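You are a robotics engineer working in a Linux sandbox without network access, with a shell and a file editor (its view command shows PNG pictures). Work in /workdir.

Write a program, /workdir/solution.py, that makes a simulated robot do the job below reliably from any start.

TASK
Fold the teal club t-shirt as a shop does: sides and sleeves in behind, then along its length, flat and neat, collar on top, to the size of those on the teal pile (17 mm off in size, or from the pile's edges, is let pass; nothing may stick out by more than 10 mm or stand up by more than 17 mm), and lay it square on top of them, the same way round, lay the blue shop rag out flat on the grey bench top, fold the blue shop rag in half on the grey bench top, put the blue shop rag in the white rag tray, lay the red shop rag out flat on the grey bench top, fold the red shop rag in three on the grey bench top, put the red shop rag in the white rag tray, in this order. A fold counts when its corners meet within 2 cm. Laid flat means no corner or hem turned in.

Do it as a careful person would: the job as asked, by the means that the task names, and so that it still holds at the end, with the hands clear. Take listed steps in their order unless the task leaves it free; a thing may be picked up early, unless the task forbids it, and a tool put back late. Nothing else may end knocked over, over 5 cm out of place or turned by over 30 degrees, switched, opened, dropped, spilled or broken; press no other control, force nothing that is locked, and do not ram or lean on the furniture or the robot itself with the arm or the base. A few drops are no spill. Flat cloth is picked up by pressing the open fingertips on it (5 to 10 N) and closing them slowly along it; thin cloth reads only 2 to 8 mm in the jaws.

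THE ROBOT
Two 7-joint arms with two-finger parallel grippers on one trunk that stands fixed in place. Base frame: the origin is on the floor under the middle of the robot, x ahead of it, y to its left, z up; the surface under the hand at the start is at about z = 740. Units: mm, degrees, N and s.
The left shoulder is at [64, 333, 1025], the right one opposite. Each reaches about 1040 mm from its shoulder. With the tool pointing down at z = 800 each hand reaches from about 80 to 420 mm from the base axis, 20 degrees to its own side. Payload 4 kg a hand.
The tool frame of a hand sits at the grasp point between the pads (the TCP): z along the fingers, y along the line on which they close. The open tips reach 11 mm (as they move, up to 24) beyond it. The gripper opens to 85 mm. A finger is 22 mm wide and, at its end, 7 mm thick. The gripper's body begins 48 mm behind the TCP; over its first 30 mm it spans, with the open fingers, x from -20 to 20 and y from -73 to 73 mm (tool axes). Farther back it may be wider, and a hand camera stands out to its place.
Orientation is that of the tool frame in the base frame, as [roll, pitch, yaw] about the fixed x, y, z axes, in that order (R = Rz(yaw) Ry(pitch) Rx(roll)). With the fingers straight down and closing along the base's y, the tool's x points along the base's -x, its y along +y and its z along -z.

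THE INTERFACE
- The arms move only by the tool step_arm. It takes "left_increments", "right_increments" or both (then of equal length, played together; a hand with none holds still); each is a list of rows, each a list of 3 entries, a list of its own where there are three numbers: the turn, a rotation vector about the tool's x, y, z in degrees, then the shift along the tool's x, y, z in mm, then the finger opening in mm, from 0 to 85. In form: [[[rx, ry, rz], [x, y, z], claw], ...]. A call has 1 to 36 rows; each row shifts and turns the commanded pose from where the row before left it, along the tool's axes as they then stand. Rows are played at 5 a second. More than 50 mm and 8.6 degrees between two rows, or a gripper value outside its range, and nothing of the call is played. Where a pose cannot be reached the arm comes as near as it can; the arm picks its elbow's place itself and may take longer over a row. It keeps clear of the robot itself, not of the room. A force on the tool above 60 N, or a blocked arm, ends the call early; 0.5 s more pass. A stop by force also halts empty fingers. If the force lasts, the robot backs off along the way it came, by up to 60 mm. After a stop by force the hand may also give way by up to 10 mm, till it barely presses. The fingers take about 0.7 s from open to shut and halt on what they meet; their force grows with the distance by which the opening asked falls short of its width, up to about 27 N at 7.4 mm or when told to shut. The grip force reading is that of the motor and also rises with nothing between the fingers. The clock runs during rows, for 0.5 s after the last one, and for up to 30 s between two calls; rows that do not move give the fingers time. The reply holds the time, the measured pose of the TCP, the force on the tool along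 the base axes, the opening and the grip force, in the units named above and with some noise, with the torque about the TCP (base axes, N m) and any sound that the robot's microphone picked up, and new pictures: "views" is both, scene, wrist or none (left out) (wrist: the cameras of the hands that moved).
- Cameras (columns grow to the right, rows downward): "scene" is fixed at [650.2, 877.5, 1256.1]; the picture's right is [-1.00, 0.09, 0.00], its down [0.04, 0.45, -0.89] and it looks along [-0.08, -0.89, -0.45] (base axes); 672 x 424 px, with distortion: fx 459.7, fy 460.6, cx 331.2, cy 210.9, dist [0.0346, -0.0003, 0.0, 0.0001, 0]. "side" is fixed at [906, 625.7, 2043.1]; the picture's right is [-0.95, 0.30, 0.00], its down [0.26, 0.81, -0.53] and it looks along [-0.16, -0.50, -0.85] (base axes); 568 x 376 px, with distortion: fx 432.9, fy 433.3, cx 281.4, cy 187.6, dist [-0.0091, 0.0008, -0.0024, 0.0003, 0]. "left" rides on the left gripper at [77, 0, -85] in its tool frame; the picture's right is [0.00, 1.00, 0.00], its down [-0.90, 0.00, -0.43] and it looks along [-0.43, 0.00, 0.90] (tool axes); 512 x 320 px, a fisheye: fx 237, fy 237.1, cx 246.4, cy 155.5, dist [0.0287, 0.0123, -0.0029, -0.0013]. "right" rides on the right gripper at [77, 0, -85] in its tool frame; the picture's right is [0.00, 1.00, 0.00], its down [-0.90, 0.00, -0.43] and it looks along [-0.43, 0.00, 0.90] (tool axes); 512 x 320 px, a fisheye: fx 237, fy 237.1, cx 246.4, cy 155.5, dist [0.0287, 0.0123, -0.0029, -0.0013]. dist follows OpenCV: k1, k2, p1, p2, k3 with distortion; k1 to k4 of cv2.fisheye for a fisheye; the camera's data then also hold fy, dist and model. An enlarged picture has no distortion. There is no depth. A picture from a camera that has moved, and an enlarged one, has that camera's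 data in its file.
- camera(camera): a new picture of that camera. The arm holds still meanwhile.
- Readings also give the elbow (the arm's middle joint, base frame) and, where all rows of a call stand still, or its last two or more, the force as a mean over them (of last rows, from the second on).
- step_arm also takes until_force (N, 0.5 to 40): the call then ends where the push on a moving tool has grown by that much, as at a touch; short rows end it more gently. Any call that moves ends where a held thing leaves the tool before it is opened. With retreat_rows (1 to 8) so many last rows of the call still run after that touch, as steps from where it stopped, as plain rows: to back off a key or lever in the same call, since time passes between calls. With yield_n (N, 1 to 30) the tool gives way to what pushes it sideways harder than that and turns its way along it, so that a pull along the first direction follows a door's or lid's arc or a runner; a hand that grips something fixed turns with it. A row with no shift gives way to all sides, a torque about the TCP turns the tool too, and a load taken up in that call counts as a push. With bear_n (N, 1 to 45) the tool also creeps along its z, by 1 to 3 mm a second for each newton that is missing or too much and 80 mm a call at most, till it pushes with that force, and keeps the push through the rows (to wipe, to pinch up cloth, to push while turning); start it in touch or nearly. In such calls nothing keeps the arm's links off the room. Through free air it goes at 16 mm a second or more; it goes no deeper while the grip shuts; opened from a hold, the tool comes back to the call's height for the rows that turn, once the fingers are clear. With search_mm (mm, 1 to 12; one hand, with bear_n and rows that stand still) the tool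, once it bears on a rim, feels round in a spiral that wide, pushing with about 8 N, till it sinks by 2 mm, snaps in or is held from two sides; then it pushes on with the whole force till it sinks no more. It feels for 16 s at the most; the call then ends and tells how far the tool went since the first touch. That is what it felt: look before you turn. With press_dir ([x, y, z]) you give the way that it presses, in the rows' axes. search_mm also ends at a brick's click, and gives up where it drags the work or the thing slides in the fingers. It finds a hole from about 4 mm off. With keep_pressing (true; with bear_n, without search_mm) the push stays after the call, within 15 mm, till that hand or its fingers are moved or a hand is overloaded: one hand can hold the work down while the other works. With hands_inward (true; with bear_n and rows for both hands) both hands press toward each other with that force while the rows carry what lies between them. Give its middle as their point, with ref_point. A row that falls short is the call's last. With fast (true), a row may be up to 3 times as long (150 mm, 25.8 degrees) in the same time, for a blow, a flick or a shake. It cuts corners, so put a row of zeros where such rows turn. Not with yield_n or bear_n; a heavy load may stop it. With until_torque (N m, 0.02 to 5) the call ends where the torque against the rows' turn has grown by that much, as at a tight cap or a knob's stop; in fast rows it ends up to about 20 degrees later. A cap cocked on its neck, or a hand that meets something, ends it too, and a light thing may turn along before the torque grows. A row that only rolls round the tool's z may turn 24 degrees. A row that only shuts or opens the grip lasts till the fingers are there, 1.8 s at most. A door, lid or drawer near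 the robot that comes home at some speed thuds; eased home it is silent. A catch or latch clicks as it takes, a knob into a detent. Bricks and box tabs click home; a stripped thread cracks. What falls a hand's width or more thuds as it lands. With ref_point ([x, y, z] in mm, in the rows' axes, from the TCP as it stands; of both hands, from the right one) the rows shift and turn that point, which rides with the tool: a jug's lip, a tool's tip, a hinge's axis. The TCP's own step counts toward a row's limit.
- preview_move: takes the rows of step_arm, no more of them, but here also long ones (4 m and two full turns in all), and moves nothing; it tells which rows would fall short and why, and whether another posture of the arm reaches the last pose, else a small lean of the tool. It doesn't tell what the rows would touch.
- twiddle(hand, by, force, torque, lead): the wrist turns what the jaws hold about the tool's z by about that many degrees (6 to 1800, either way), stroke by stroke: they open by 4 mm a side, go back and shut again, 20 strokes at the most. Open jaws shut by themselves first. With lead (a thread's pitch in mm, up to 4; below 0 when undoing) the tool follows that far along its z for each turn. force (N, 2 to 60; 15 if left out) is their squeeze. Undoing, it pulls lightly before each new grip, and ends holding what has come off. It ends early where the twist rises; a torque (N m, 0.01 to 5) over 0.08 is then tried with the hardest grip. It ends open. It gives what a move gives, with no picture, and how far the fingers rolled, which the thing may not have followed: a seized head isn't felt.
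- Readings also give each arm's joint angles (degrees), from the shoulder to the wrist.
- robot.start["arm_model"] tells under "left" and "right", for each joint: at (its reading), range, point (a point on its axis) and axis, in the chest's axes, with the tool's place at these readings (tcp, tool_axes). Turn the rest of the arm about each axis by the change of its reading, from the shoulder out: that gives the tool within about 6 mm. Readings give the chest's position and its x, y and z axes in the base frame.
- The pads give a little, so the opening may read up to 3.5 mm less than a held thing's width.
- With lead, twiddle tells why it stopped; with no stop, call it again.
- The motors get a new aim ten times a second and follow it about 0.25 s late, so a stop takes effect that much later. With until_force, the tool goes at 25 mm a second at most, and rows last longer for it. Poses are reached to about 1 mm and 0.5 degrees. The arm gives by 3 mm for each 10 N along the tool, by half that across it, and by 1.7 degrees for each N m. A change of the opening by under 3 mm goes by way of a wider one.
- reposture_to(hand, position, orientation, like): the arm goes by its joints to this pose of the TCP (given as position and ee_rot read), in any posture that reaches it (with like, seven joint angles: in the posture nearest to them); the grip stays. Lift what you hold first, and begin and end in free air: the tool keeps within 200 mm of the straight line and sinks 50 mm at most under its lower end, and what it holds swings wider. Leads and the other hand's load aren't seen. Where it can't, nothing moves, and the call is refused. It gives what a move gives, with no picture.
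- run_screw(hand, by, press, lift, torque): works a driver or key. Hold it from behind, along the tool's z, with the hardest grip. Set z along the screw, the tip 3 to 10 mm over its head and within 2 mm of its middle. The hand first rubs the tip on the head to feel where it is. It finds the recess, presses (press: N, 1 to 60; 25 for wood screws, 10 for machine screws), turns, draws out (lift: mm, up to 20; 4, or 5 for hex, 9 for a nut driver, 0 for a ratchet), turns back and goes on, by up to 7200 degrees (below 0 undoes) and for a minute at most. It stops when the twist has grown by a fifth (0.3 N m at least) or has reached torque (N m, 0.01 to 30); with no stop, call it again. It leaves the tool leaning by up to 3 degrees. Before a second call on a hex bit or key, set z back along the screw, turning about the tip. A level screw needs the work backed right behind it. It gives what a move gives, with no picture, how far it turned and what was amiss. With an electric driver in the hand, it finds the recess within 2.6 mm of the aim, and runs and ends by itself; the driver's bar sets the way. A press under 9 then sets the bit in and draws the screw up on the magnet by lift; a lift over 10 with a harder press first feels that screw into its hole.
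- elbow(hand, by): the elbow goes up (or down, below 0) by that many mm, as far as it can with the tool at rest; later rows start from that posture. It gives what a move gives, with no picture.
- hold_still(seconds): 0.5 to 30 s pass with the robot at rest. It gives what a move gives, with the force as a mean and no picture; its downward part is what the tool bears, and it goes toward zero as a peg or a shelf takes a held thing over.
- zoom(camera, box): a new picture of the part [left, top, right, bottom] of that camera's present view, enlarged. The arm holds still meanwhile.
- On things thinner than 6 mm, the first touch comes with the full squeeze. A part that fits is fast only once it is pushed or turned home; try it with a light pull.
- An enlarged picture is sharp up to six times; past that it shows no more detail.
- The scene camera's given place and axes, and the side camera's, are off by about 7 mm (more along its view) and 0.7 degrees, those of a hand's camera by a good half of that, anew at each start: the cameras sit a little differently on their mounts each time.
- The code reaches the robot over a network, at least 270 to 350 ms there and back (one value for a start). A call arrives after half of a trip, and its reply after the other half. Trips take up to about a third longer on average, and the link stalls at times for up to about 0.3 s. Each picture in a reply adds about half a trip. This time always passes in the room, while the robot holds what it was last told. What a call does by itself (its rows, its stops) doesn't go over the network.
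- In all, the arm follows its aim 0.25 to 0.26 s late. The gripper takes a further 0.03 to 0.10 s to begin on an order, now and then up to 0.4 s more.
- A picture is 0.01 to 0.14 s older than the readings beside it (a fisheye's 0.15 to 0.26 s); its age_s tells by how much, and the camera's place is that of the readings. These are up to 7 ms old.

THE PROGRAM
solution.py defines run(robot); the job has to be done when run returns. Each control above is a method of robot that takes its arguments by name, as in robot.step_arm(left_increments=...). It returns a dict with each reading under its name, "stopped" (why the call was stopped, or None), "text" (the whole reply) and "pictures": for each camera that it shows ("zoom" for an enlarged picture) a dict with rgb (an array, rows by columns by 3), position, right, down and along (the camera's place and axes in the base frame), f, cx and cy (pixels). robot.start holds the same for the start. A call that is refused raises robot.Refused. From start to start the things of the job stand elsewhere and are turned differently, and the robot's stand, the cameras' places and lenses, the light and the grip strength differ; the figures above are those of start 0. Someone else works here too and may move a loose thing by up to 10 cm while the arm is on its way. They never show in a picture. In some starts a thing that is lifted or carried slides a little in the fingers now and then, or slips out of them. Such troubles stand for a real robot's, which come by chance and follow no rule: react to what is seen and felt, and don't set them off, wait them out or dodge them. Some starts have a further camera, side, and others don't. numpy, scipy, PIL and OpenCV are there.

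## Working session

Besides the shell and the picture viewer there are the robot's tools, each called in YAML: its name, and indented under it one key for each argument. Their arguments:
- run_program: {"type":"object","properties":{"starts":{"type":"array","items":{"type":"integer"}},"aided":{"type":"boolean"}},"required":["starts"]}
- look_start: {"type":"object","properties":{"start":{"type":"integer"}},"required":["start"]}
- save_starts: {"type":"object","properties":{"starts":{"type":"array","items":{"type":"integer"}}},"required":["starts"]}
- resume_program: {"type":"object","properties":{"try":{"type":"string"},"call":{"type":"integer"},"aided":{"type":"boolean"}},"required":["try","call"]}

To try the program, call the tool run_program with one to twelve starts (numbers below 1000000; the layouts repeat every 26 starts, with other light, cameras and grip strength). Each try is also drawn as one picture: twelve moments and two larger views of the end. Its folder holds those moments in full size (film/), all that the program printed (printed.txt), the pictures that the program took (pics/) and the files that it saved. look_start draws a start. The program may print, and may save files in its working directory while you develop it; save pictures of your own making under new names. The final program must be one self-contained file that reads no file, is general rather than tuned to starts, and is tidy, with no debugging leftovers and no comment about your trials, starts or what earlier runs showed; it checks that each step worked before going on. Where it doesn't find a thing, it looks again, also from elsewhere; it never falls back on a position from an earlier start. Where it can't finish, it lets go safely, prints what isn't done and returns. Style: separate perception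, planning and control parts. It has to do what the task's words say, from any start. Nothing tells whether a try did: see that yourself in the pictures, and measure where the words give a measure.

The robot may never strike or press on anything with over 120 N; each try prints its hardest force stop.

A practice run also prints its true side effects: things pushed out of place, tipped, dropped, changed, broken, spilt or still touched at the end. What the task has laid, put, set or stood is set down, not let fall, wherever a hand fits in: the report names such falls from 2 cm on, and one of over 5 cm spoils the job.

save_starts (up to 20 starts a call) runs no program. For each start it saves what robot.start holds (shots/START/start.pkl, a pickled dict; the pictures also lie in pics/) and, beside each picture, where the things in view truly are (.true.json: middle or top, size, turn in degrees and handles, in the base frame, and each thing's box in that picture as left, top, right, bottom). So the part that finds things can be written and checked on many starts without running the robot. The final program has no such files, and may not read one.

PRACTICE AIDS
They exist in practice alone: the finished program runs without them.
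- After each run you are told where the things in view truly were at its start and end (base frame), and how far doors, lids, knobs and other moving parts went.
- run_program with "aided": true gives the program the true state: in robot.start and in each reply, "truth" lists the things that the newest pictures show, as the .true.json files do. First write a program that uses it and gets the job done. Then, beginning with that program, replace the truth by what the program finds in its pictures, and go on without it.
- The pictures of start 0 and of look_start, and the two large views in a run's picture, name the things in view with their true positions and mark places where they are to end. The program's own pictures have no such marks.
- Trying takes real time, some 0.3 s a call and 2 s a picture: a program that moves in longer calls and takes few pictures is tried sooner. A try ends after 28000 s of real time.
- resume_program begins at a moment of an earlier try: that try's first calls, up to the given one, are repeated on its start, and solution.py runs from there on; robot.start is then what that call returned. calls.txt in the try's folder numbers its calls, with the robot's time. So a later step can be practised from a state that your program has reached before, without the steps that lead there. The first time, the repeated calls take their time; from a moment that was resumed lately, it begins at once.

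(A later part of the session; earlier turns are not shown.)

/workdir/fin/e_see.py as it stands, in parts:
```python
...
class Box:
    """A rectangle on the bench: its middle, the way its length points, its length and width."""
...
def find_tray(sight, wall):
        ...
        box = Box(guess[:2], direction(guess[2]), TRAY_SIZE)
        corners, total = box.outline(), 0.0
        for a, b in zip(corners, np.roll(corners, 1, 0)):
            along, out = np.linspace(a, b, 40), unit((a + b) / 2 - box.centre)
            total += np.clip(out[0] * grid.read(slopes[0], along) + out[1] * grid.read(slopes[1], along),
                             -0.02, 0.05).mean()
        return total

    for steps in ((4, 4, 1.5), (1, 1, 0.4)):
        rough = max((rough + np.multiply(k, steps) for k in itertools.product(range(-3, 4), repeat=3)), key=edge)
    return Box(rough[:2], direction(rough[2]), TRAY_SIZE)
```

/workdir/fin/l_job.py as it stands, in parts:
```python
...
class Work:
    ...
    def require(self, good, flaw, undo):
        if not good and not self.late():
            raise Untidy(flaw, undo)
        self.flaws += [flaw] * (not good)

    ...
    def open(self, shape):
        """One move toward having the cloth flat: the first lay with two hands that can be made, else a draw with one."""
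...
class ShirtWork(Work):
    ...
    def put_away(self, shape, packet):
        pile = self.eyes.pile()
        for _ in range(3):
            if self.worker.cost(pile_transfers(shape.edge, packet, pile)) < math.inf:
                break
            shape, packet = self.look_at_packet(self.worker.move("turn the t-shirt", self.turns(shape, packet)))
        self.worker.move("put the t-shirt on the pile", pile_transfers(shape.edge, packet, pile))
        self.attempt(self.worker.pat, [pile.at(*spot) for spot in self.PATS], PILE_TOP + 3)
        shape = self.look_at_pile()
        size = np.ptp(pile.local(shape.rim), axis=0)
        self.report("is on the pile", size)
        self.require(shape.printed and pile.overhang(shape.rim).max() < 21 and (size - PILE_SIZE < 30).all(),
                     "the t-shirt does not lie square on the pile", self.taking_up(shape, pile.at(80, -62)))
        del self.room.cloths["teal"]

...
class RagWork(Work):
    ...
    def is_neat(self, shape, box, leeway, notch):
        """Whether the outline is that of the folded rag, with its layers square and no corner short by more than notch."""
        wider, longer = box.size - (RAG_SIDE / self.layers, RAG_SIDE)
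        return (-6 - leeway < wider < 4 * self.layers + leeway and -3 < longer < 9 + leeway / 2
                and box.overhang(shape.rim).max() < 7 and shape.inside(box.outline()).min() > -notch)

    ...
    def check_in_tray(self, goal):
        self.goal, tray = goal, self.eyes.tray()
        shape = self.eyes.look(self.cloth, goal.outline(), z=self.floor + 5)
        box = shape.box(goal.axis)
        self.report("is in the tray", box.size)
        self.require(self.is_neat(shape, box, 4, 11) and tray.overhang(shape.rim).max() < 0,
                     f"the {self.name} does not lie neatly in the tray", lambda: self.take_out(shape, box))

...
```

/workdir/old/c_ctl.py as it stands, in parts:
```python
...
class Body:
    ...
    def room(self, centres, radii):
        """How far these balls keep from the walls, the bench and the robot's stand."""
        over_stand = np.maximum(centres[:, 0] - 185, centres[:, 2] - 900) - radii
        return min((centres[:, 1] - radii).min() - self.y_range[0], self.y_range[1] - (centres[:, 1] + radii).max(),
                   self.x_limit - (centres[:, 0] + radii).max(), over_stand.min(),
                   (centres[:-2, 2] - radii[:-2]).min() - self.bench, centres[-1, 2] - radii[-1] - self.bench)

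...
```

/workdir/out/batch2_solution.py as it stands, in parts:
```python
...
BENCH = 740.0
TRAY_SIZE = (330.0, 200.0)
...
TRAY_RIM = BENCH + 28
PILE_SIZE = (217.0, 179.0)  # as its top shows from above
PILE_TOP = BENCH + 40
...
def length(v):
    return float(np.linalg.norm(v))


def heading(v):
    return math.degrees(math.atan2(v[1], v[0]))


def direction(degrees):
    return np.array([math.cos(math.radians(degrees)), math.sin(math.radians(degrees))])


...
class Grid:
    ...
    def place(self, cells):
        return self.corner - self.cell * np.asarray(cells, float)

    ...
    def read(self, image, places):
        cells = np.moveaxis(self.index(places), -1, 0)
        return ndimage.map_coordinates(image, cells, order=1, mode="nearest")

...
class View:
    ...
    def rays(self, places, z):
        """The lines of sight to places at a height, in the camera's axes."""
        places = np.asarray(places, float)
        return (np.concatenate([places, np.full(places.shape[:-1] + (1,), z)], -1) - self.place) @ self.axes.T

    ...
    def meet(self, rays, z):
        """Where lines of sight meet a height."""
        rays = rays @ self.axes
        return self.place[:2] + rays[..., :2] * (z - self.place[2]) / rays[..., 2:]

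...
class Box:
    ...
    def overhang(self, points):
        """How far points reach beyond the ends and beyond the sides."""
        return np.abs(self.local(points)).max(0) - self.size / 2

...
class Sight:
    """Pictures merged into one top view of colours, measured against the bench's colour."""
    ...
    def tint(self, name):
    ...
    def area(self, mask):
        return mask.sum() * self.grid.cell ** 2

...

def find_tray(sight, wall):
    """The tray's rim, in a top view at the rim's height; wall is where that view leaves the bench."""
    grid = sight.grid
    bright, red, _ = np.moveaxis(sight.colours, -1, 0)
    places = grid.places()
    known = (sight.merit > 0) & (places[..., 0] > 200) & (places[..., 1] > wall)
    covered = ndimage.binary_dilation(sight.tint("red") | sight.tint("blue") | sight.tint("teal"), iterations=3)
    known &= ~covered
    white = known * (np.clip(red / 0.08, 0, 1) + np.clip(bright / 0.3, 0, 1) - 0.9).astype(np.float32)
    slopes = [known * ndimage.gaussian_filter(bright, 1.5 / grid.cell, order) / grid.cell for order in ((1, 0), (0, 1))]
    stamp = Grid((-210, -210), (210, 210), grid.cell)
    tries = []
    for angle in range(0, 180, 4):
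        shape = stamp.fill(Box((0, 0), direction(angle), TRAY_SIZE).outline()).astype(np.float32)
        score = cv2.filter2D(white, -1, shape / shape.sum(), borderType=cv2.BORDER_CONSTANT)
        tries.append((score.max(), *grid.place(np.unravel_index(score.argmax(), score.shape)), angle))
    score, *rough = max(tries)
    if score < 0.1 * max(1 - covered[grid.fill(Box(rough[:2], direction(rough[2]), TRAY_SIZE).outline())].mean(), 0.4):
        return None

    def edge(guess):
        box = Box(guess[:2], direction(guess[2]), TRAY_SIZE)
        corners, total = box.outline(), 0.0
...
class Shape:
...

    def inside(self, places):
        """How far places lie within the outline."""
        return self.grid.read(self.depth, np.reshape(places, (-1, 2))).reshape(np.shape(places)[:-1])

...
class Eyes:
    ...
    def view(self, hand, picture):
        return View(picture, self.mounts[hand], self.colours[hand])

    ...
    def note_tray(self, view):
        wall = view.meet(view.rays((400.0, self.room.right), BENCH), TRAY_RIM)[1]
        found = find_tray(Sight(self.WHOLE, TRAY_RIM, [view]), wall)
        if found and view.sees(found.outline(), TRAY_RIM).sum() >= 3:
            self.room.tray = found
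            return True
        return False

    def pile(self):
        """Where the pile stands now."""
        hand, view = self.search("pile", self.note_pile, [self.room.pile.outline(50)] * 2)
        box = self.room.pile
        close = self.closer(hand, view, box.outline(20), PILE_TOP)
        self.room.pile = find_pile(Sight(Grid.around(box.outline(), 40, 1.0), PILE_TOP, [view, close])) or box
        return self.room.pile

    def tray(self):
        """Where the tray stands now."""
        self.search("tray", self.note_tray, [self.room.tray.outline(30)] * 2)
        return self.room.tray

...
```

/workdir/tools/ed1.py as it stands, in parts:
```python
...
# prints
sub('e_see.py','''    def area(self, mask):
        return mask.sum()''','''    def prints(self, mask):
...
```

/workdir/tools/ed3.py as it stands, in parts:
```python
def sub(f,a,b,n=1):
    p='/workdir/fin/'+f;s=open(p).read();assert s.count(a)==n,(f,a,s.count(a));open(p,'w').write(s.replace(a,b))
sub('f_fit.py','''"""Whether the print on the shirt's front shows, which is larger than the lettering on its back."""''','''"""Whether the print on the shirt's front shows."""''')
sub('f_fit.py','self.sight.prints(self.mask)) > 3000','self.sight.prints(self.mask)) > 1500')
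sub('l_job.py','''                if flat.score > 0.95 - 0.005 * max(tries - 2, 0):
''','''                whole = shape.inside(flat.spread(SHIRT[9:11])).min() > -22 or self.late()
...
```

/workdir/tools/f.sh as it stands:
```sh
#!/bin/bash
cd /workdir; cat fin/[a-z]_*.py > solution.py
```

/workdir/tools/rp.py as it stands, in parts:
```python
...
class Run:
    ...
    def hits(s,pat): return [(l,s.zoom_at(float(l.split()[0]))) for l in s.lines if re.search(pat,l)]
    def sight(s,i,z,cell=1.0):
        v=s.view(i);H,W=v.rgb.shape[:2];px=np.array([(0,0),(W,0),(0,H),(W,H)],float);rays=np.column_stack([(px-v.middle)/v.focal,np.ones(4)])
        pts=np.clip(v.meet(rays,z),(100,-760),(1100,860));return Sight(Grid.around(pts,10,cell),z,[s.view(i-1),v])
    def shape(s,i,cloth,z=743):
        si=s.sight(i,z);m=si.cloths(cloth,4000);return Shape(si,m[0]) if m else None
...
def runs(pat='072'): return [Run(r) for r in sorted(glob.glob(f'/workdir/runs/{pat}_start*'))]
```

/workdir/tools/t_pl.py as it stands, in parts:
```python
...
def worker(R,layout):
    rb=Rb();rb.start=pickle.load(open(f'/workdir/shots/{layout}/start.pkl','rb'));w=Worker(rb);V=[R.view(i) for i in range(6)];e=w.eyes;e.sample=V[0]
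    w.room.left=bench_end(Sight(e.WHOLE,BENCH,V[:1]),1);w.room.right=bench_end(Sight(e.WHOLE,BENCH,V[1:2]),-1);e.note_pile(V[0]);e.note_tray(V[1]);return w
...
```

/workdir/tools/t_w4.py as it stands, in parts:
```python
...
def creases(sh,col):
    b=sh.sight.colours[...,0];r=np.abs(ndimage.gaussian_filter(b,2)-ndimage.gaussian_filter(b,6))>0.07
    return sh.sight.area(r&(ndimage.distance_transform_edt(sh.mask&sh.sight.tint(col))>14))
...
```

```bash
cd /workdir; cp -r fin fin_b2; grep -n "find_tray" -r fin; cat > tools/ed4.py <<'EOF'
def sub(f,a,b,n=1):
    p='/workdir/fin/'+f;s=open(p).read();assert s.count(a)==n,(f,a,s.count(a));open(p,'w').write(s.replace(a,b))
sub('e_see.py','''def find_tray(sight, wall):
    """The tray's rim, in a top view at the rim's height; wall is where that view leaves the bench."""
''','''def find_tray(sight, wall, near=None):
    """The tray's rim, in a top view at the rim's height; wall is where that view leaves the bench.

    Sunlight on the bench can look as white as the tray, so a tray once found is sought near that place.
    """
''')
sub('e_see.py','''    tries = []
    for angle in range(0, 180, 4):
''','''    tries, nearby = [], near is None or np.linalg.norm(places - near, axis=-1) < 160
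    for angle in range(0, 180, 4):
''')
sub('e_see.py','score = cv2.filter2D(white,','score = nearby * cv2.filter2D(white,')
sub('j_eyes.py','''        wall = view.meet(view.rays((400.0, self.room.right), BENCH), TRAY_RIM)[1]
        found = find_tray(Sight(self.WHOLE, TRAY_RIM, [view]), wall)
''','''        known, wall = self.room.tray, view.meet(view.rays((400.0, self.room.right), BENCH), TRAY_RIM)[1]
        found = find_tray(Sight(self.WHOLE, TRAY_RIM, [view]), wall, known.centre if known else None)
''')
sub('f_fit.py','''    def inside(self, places):
''','''    def is_smooth(self, colour):
        """Whether the shading of the cloth, away from its edges and prints, shows hardly any creases."""
        bright, cell = self.sight.colours[..., 0], self.grid.cell
        creased = np.abs(ndimage.gaussian_filter(bright, 2 / cell) - ndimage.gaussian_filter(bright, 6 / cell)) > 0.07
        plain = ndimage.distance_transform_edt(self.mask & self.sight.tint(colour)) * cell > 14
        return self.sight.area(creased & plain) < 0.04 * self.area

    def inside(self, places):
''')
sub('l_job.py','''        self.require(shape.printed and pile.overhang(shape.rim).max() < 21 and (size - PILE_SIZE < 30).all(),
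                     "the t-shirt does not lie square on the pile",''','''        self.require(shape.printed and shape.is_smooth("teal") and pile.overhang(shape.rim).max() < 21
                     and (size - PILE_SIZE < (30, 27.5)).all(),
                     "the t-shirt does not lie neatly on the pile",''')
sub('l_job.py','''self.is_neat(shape, box, 4, 11) and tray''','''self.is_neat(shape, box, 4, 11) and shape.is_smooth(self.cloth) and tray''')
EOF
python3 tools/ed4.py; bash tools/f.sh; cd tools; cat > t_v.py <<'EOF'
from t_pl import *
import importlib.util
sp=importlib.util.spec_from_file_location('old','/workdir/out/batch2_solution.py');old=importlib.util.module_from_spec(sp);sp.loader.exec_module(old)
for R in runs(sys.argv[1]):
    w=worker(R,0);e=w.eyes;t0=w.room.tray;out=[]
    if t0 is None: print(R.name,'tray not in first view');continue
    for l,i in R.hits('rag is in the tray'):
        c='blue' if 'blue' in l else 'red';j=i-2;v=R.view(j);w.room.tray=t0
        wall=v.meet(v.rays((400.0,w.room.right),BENCH),TRAY_RIM)[1];o=old.find_tray(Sight(e.WHOLE,TRAY_RIM,[v]),wall)
        ok=e.note_tray(v);out.append(f"{c} old {round(length(o.centre-t0.centre)) if o else None} new {ok} {length(w.room.tray.centre-t0.centre):.0f} smooth {R.shape(i,c,BENCH+9+5*(c=='red')).is_smooth(c)}")
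        if R.name=='138': cv2.imwrite('/workdir/out/t138.png',cv2.resize(v.rgb[...,::-1],None,fx=1.5,fy=1.5))
    print(R.name,[bool(R.shape(i,'teal',PILE_TOP+12).is_smooth('teal')) for l,i in R.hits('is on the pile')],' | '.join(out),flush=True)
EOF
(timeout 150 python3 t_v.py 073 > ../out/a.txt 2>&1 & timeout 150 python3 t_v.py 072 > ../out/b.txt 2>&1; wait); cat ../out/a.txt ../out/b.txt
```

```text
fin/j_eyes.py:79:        found = find_tray(Sight(self.WHOLE, TRAY_RIM, [view]), wall)
fin/e_see.py:142:def find_tray(sight, wall):
134 [True] blue old 1 new True 1 smooth True | red old 1 new True 1 smooth True
136 [True] blue old 7 new True 7 smooth True | red old 7 new True 7 smooth True
138 [True] blue old 411 new True 167 smooth True
140 [True, True] blue old 0 new True 0 smooth True | blue old 1 new True 1 smooth True | red old 0 new True 0 smooth False
143 [True] blue old 0 new True 0 smooth True | red old 0 new True 0 smooth True | blue old 0 new True 0 smooth True | red old 1 new True 1 smooth True
145 [True] blue old 1 new True 1 smooth True | red old 1 new True 1 smooth True
147 [True] blue old 8 new True 8 smooth True | red old 7 new True 7 smooth True
149 [True] blue old 1 new True 1 smooth True | red old 1 new True 1 smooth True
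152 [True, False] blue old 1 new True 1 smooth True | red old 1 new True 1 smooth True
155 [True] blue old 1 new True 1 smooth True | red old 1 new True 1 smooth True
104 [True, True] blue old 11 new True 11 smooth True | red old 11 new True 11 smooth True
105 [True] blue old 0 new True 0 smooth True | red old 1 new True 1 smooth True
106 [True] blue old 1 new True 1 smooth True | red old 1 new True 1 smooth True
107 [True] blue old 1 new True 1 smooth True | red old 1 new True 1 smooth True | blue old 1 new True 1 smooth True | red old 1 new True 1 smooth True
109 [True, True] blue old 4 new True 4 smooth True | red old 4 new True 4 smooth True
111 [True] blue old 1 new True 1 smooth True | red old 1 new True 1 smooth True
113 [True] blue old 0 new True 0 smooth True | red old 0 new True 0 smooth True
116 [True] blue old 1 new True 1 smooth True | red old 1 new True 1 smooth True
118 [True] 
122 [True] blue old 2 new True 2 smooth True | red old 2 new True 2 smooth True
125 [True] 
127 [True, True] 
```

View /workdir/out/t138.png

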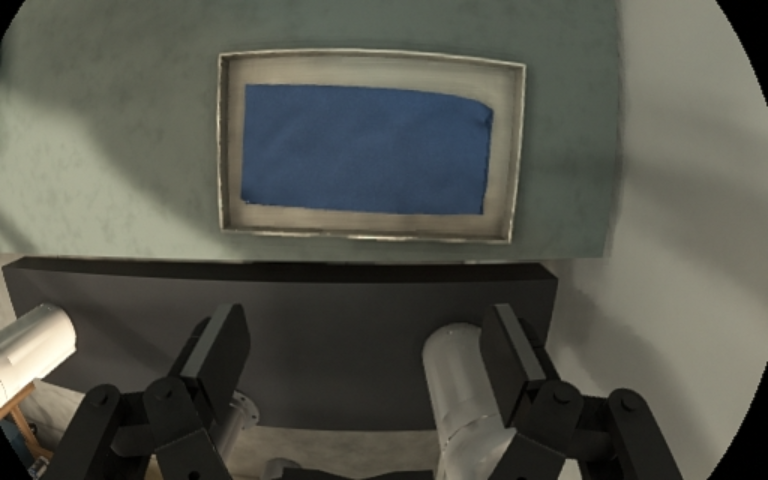

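```bash
cd /workdir; cat > tools/ed5.py <<'EOF'
def sub(f,a,b,n=1):
    p='/workdir/fin/'+f;s=open(p).read();assert s.count(a)==n,(f,a,s.count(a));open(p,'w').write(s.replace(a,b))
sub('e_see.py','def find_tray(sight, wall, near=None):','def find_tray(sight, wall, last=None):')
sub('e_see.py','''    Sunlight on the bench can look as white as the tray, so a tray once found is sought near that place.
''','''    Sunlight on the bench can look whiter than the tray, so the place where it was last seen is tried
    too, and the one with the sharper edges is taken.
''')
sub('e_see.py','''    tries, nearby = [], near is None or np.linalg.norm(places - near, axis=-1) < 160
''','''    tries = []
''')
sub('e_see.py','score = nearby * cv2.filter2D(white,','score = cv2.filter2D(white,')
sub('e_see.py','''    for steps in ((4, 4, 1.5), (1, 1, 0.4)):
        rough = max((rough + np.multiply(k, steps) for k in itertools.product(range(-3, 4), repeat=3)), key=edge)
    return Box(rough[:2], direction(rough[2]), TRAY_SIZE)
''','''    def refined(guess):
        for steps in ((4, 4, 1.5), (1, 1, 0.4)):
            guess = max((guess + np.multiply(k, steps) for k in itertools.product(range(-3, 4), repeat=3)), key=edge)
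        return guess

    guesses = [rough, [*last.centre, heading(last.axis)]] if last else [rough]
    *centre, angle = max(map(refined, guesses), key=edge)
    return Box(centre, direction(angle), TRAY_SIZE)
''')
sub('j_eyes.py','''        known, wall = self.room.tray, view.meet(''','''        wall = view.meet(''')
sub('j_eyes.py','wall, known.centre if known else None)','wall, self.room.tray)')
EOF
python3 tools/ed5.py; bash tools/f.sh; cd tools; python3 - <<'EOF'
s=open('t_v.py').read()
s=s.replace("        if R.name=='138'","""        got=w.room.tray;errs=[]
        for d in ((0,60),(70,-50),(25,0)):
            w.room.tray=Box(t0.centre+d,t0.axis,t0.size);e.note_tray(v);errs.append(round(length(w.room.tray.centre-got.centre)))
        out[-1]+=f' moved {errs}'
        if R.name=='138'""")
open('t_v.py','w').write(s)
EOF
(timeout 150 python3 t_v.py 073 > ../out/a.txt 2>&1 & timeout 150 python3 t_v.py 072 > ../out/b.txt 2>&1; wait); cat ../out/a.txt ../out/b.txt
```

```text
134 [True] blue old 1 new True 1 smooth True moved [0, 0, 0] | red old 1 new True 1 smooth True moved [0, 0, 0]
136 [True] blue old 7 new True 7 smooth True moved [0, 0, 0] | red old 7 new True 7 smooth True moved [0, 0, 0]
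138 [True] blue old 411 new True 2 smooth True moved [48, 412, 32]
140 [True, True] blue old 0 new True 0 smooth True moved [0, 0, 0] | blue old 1 new True 1 smooth True moved [0, 0, 0] | red old 0 new True 0 smooth False moved [0, 0, 0]
143 [True] blue old 0 new True 0 smooth True moved [0, 0, 0] | red old 0 new True 0 smooth True moved [0, 0, 0] | blue old 0 new True 0 smooth True moved [0, 0, 0] | red old 1 new True 1 smooth True moved [0, 0, 0]
145 [True] blue old 1 new True 1 smooth True moved [0, 0, 0] | red old 1 new True 1 smooth True moved [0, 0, 0]
147 [True] blue old 8 new True 8 smooth True moved [0, 0, 0] | red old 7 new True 7 smooth True moved [0, 0, 0]
149 [True] blue old 1 new True 1 smooth True moved [0, 0, 0] | red old 1 new True 1 smooth True moved [0, 0, 0]
152 [True, False] blue old 1 new True 1 smooth True moved [0, 0, 0] | red old 1 new True 1 smooth True moved [0, 0, 0]
155 [True] blue old 1 new True 1 smooth True moved [0, 0, 0] | red old 1 new True 1 smooth True moved [0, 0, 0]
104 [True, True] blue old 11 new True 11 smooth True moved [0, 0, 0] | red old 11 new True 11 smooth True moved [0, 0, 0]
105 [True] blue old 0 new True 0 smooth True moved [0, 0, 0] | red old 1 new True 1 smooth True moved [0, 0, 0]
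106 [True] blue old 1 new True 1 smooth True moved [0, 0, 0] | red old 1 new True 1 smooth True moved [0, 0, 0]
107 [True] blue old 1 new True 1 smooth True moved [0, 0, 0] | red old 1 new True 1 smooth True moved [0, 0, 0] | blue old 1 new True 1 smooth True moved [0, 0, 0] | red old 1 new True 1 smooth True moved [0, 0, 0]
109 [True, True] blue old 4 new True 4 smooth True moved [0, 0, 0] | red old 4 new True 4 smooth True moved [0, 0, 0]
111 [True] blue old 1 new True 1 smooth True moved [0, 0, 0] | red old 1 new True 1 smooth True moved [0, 0, 0]
113 [True] blue old 0 new True 0 smooth True moved [0, 0, 0] | red old 0 new True 0 smooth True moved [0, 0, 0]
116 [True] blue old 1 new True 1 smooth True moved [0, 0, 0] | red old 1 new True 1 smooth True moved [0, 0, 0]
118 [True] 
122 [True] blue old 2 new True 2 smooth True moved [0, 0, 0] | red old 2 new True 2 smooth True moved [0, 0, 0]
125 [True] 
127 [True, True] 
```

```bash
cd /workdir/tools; (timeout 150 python3 -u mock2.py 8 > ../out/m8.txt 2>&1 & timeout 150 python3 -u mock2.py 19 > ../out/m19.txt 2>&1; wait); cat ../out/m8.txt ../out/m19.txt; cd ..; diff out/batch2_solution.py solution.py; echo ---; grep -nE "open\(|imwrite|pickle|truth|print\(|TODO|debug|trial" solution.py; python3 - <<'EOF'
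import ast,re
s=open('/workdir/solution.py').read();t=ast.parse(s)
names=[n.name for n in ast.walk(t) if isinstance(n,(ast.FunctionDef,ast.ClassDef))]
print('unused:',[n for n in set(names) if len(re.findall(r'\b'+n+r'\b',s))<2],'longest line',max(map(len,s.splitlines())))
EOF
```

```text
  144 s  the t-shirt lies flat: 412 x 350 mm
SHORT right [ 6.34579616e+02 -1.80647902e+02  8.31955745e+02  2.70825549e+02
 -2.71012855e+01  3.58124738e-01]
  193 s  the t-shirt has its sides folded in: 416 x 171 mm
  219 s  the t-shirt is folded: 226 x 169 mm
  277 s  the t-shirt is on the pile: 237 x 182 mm
  360 s  the blue rag lies flat: 270 x 272 mm
  383 s  the blue rag is folded: 134 x 270 mm
  422 s  the blue rag is in the tray: 135 x 271 mm
  505 s  the red rag lies flat: 270 x 270 mm
  525 s  the red rag is folded: 94 x 270 mm
  562 s  the red rag is in the tray: 93 x 272 mm
  562 s  all is done
start 8 sim 563 s, real 41 s
  134 s  the t-shirt lies flat: 411 x 351 mm
  181 s  the t-shirt has its sides folded in: 419 x 170 mm
  208 s  the t-shirt is folded: 226 x 169 mm
  257 s  the t-shirt is on the pile: 233 x 181 mm
  338 s  the blue rag lies flat: 272 x 272 mm
  361 s  the blue rag is folded: 136 x 270 mm
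  396 s  the blue rag is in the tray: 135 x 273 mm
  480 s  the red rag lies flat: 272 x 272 mm
  501 s  the red rag is folded: 96 x 270 mm
  541 s  the red rag is in the tray: 92 x 272 mm
  541 s  all is done
start 19 sim 542 s, real 38 s
632,633c632,637
< def find_tray(sight, wall):
<     """The tray's rim, in a top view at the rim's height; wall is where that view leaves the bench."""
---
> def find_tray(sight, wall, last=None):
>     """The tray's rim, in a top view at the rim's height; wall is where that view leaves the bench.
> 
>     Sunlight on the bench can look whiter than the tray, so the place where it was last seen is tried
>     too, and the one with the sharper edges is taken.
>     """
661,663c665,672
<     for steps in ((4, 4, 1.5), (1, 1, 0.4)):
<         rough = max((rough + np.multiply(k, steps) for k in itertools.product(range(-3, 4), repeat=3)), key=edge)
<     return Box(rough[:2], direction(rough[2]), TRAY_SIZE)
---
>     def refined(guess):
>         for steps in ((4, 4, 1.5), (1, 1, 0.4)):
>             guess = max((guess + np.multiply(k, steps) for k in itertools.product(range(-3, 4), repeat=3)), key=edge)
>         return guess
> 
>     guesses = [rough, [*last.centre, heading(last.axis)]] if last else [rough]
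>     *centre, angle = max(map(refined, guesses), key=edge)
>     return Box(centre, direction(angle), TRAY_SIZE)
752a762,768
>     def is_smooth(self, colour):
>         """Whether the shading of the cloth, away from its edges and prints, shows hardly any creases."""
>         bright, cell = self.sight.colours[..., 0], self.grid.cell
>         creased = np.abs(ndimage.gaussian_filter(bright, 2 / cell) - ndimage.gaussian_filter(bright, 6 / cell)) > 0.07
>         plain = ndimage.distance_transform_edt(self.mask & self.sight.tint(colour)) * cell > 14
>         return self.sight.area(creased & plain) < 0.04 * self.area
> 
1891c1907
<         found = find_tray(Sight(self.WHOLE, TRAY_RIM, [view]), wall)
---
>         found = find_tray(Sight(self.WHOLE, TRAY_RIM, [view]), wall, self.room.tray)
2076c2092
< PATIENCE = 2000.0  # seconds after which no step is done over any more
---
> PATIENCE = 4500.0  # seconds after which no step is done over any more
2378,2379c2394,2396
<         self.require(shape.printed and pile.overhang(shape.rim).max() < 21 and (size - PILE_SIZE < 30).all(),
<                      "the t-shirt does not lie square on the pile", self.taking_up(shape, pile.at(80, -62)))
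---
>         self.require(shape.printed and shape.is_smooth("teal") and pile.overhang(shape.rim).max() < 21
>                      and (size - PILE_SIZE < (30, 27.5)).all(),
>                      "the t-shirt does not lie neatly on the pile", self.taking_up(shape, pile.at(80, -62)))
2533c2550
<         self.require(self.is_neat(shape, box, 4, 11) and tray.overhang(shape.rim).max() < 0,
---
>         self.require(self.is_neat(shape, box, 4, 11) and shape.is_smooth(self.cloth) and tray.overhang(shape.rim).max() < 0,
---
1976:        print(f"{self.body.clock():5.0f} s  {text}")
2136:            self.attempt(lambda: self.open(self.look()))
2163:    def open(self, shape):
unused: [] longest line 131
```

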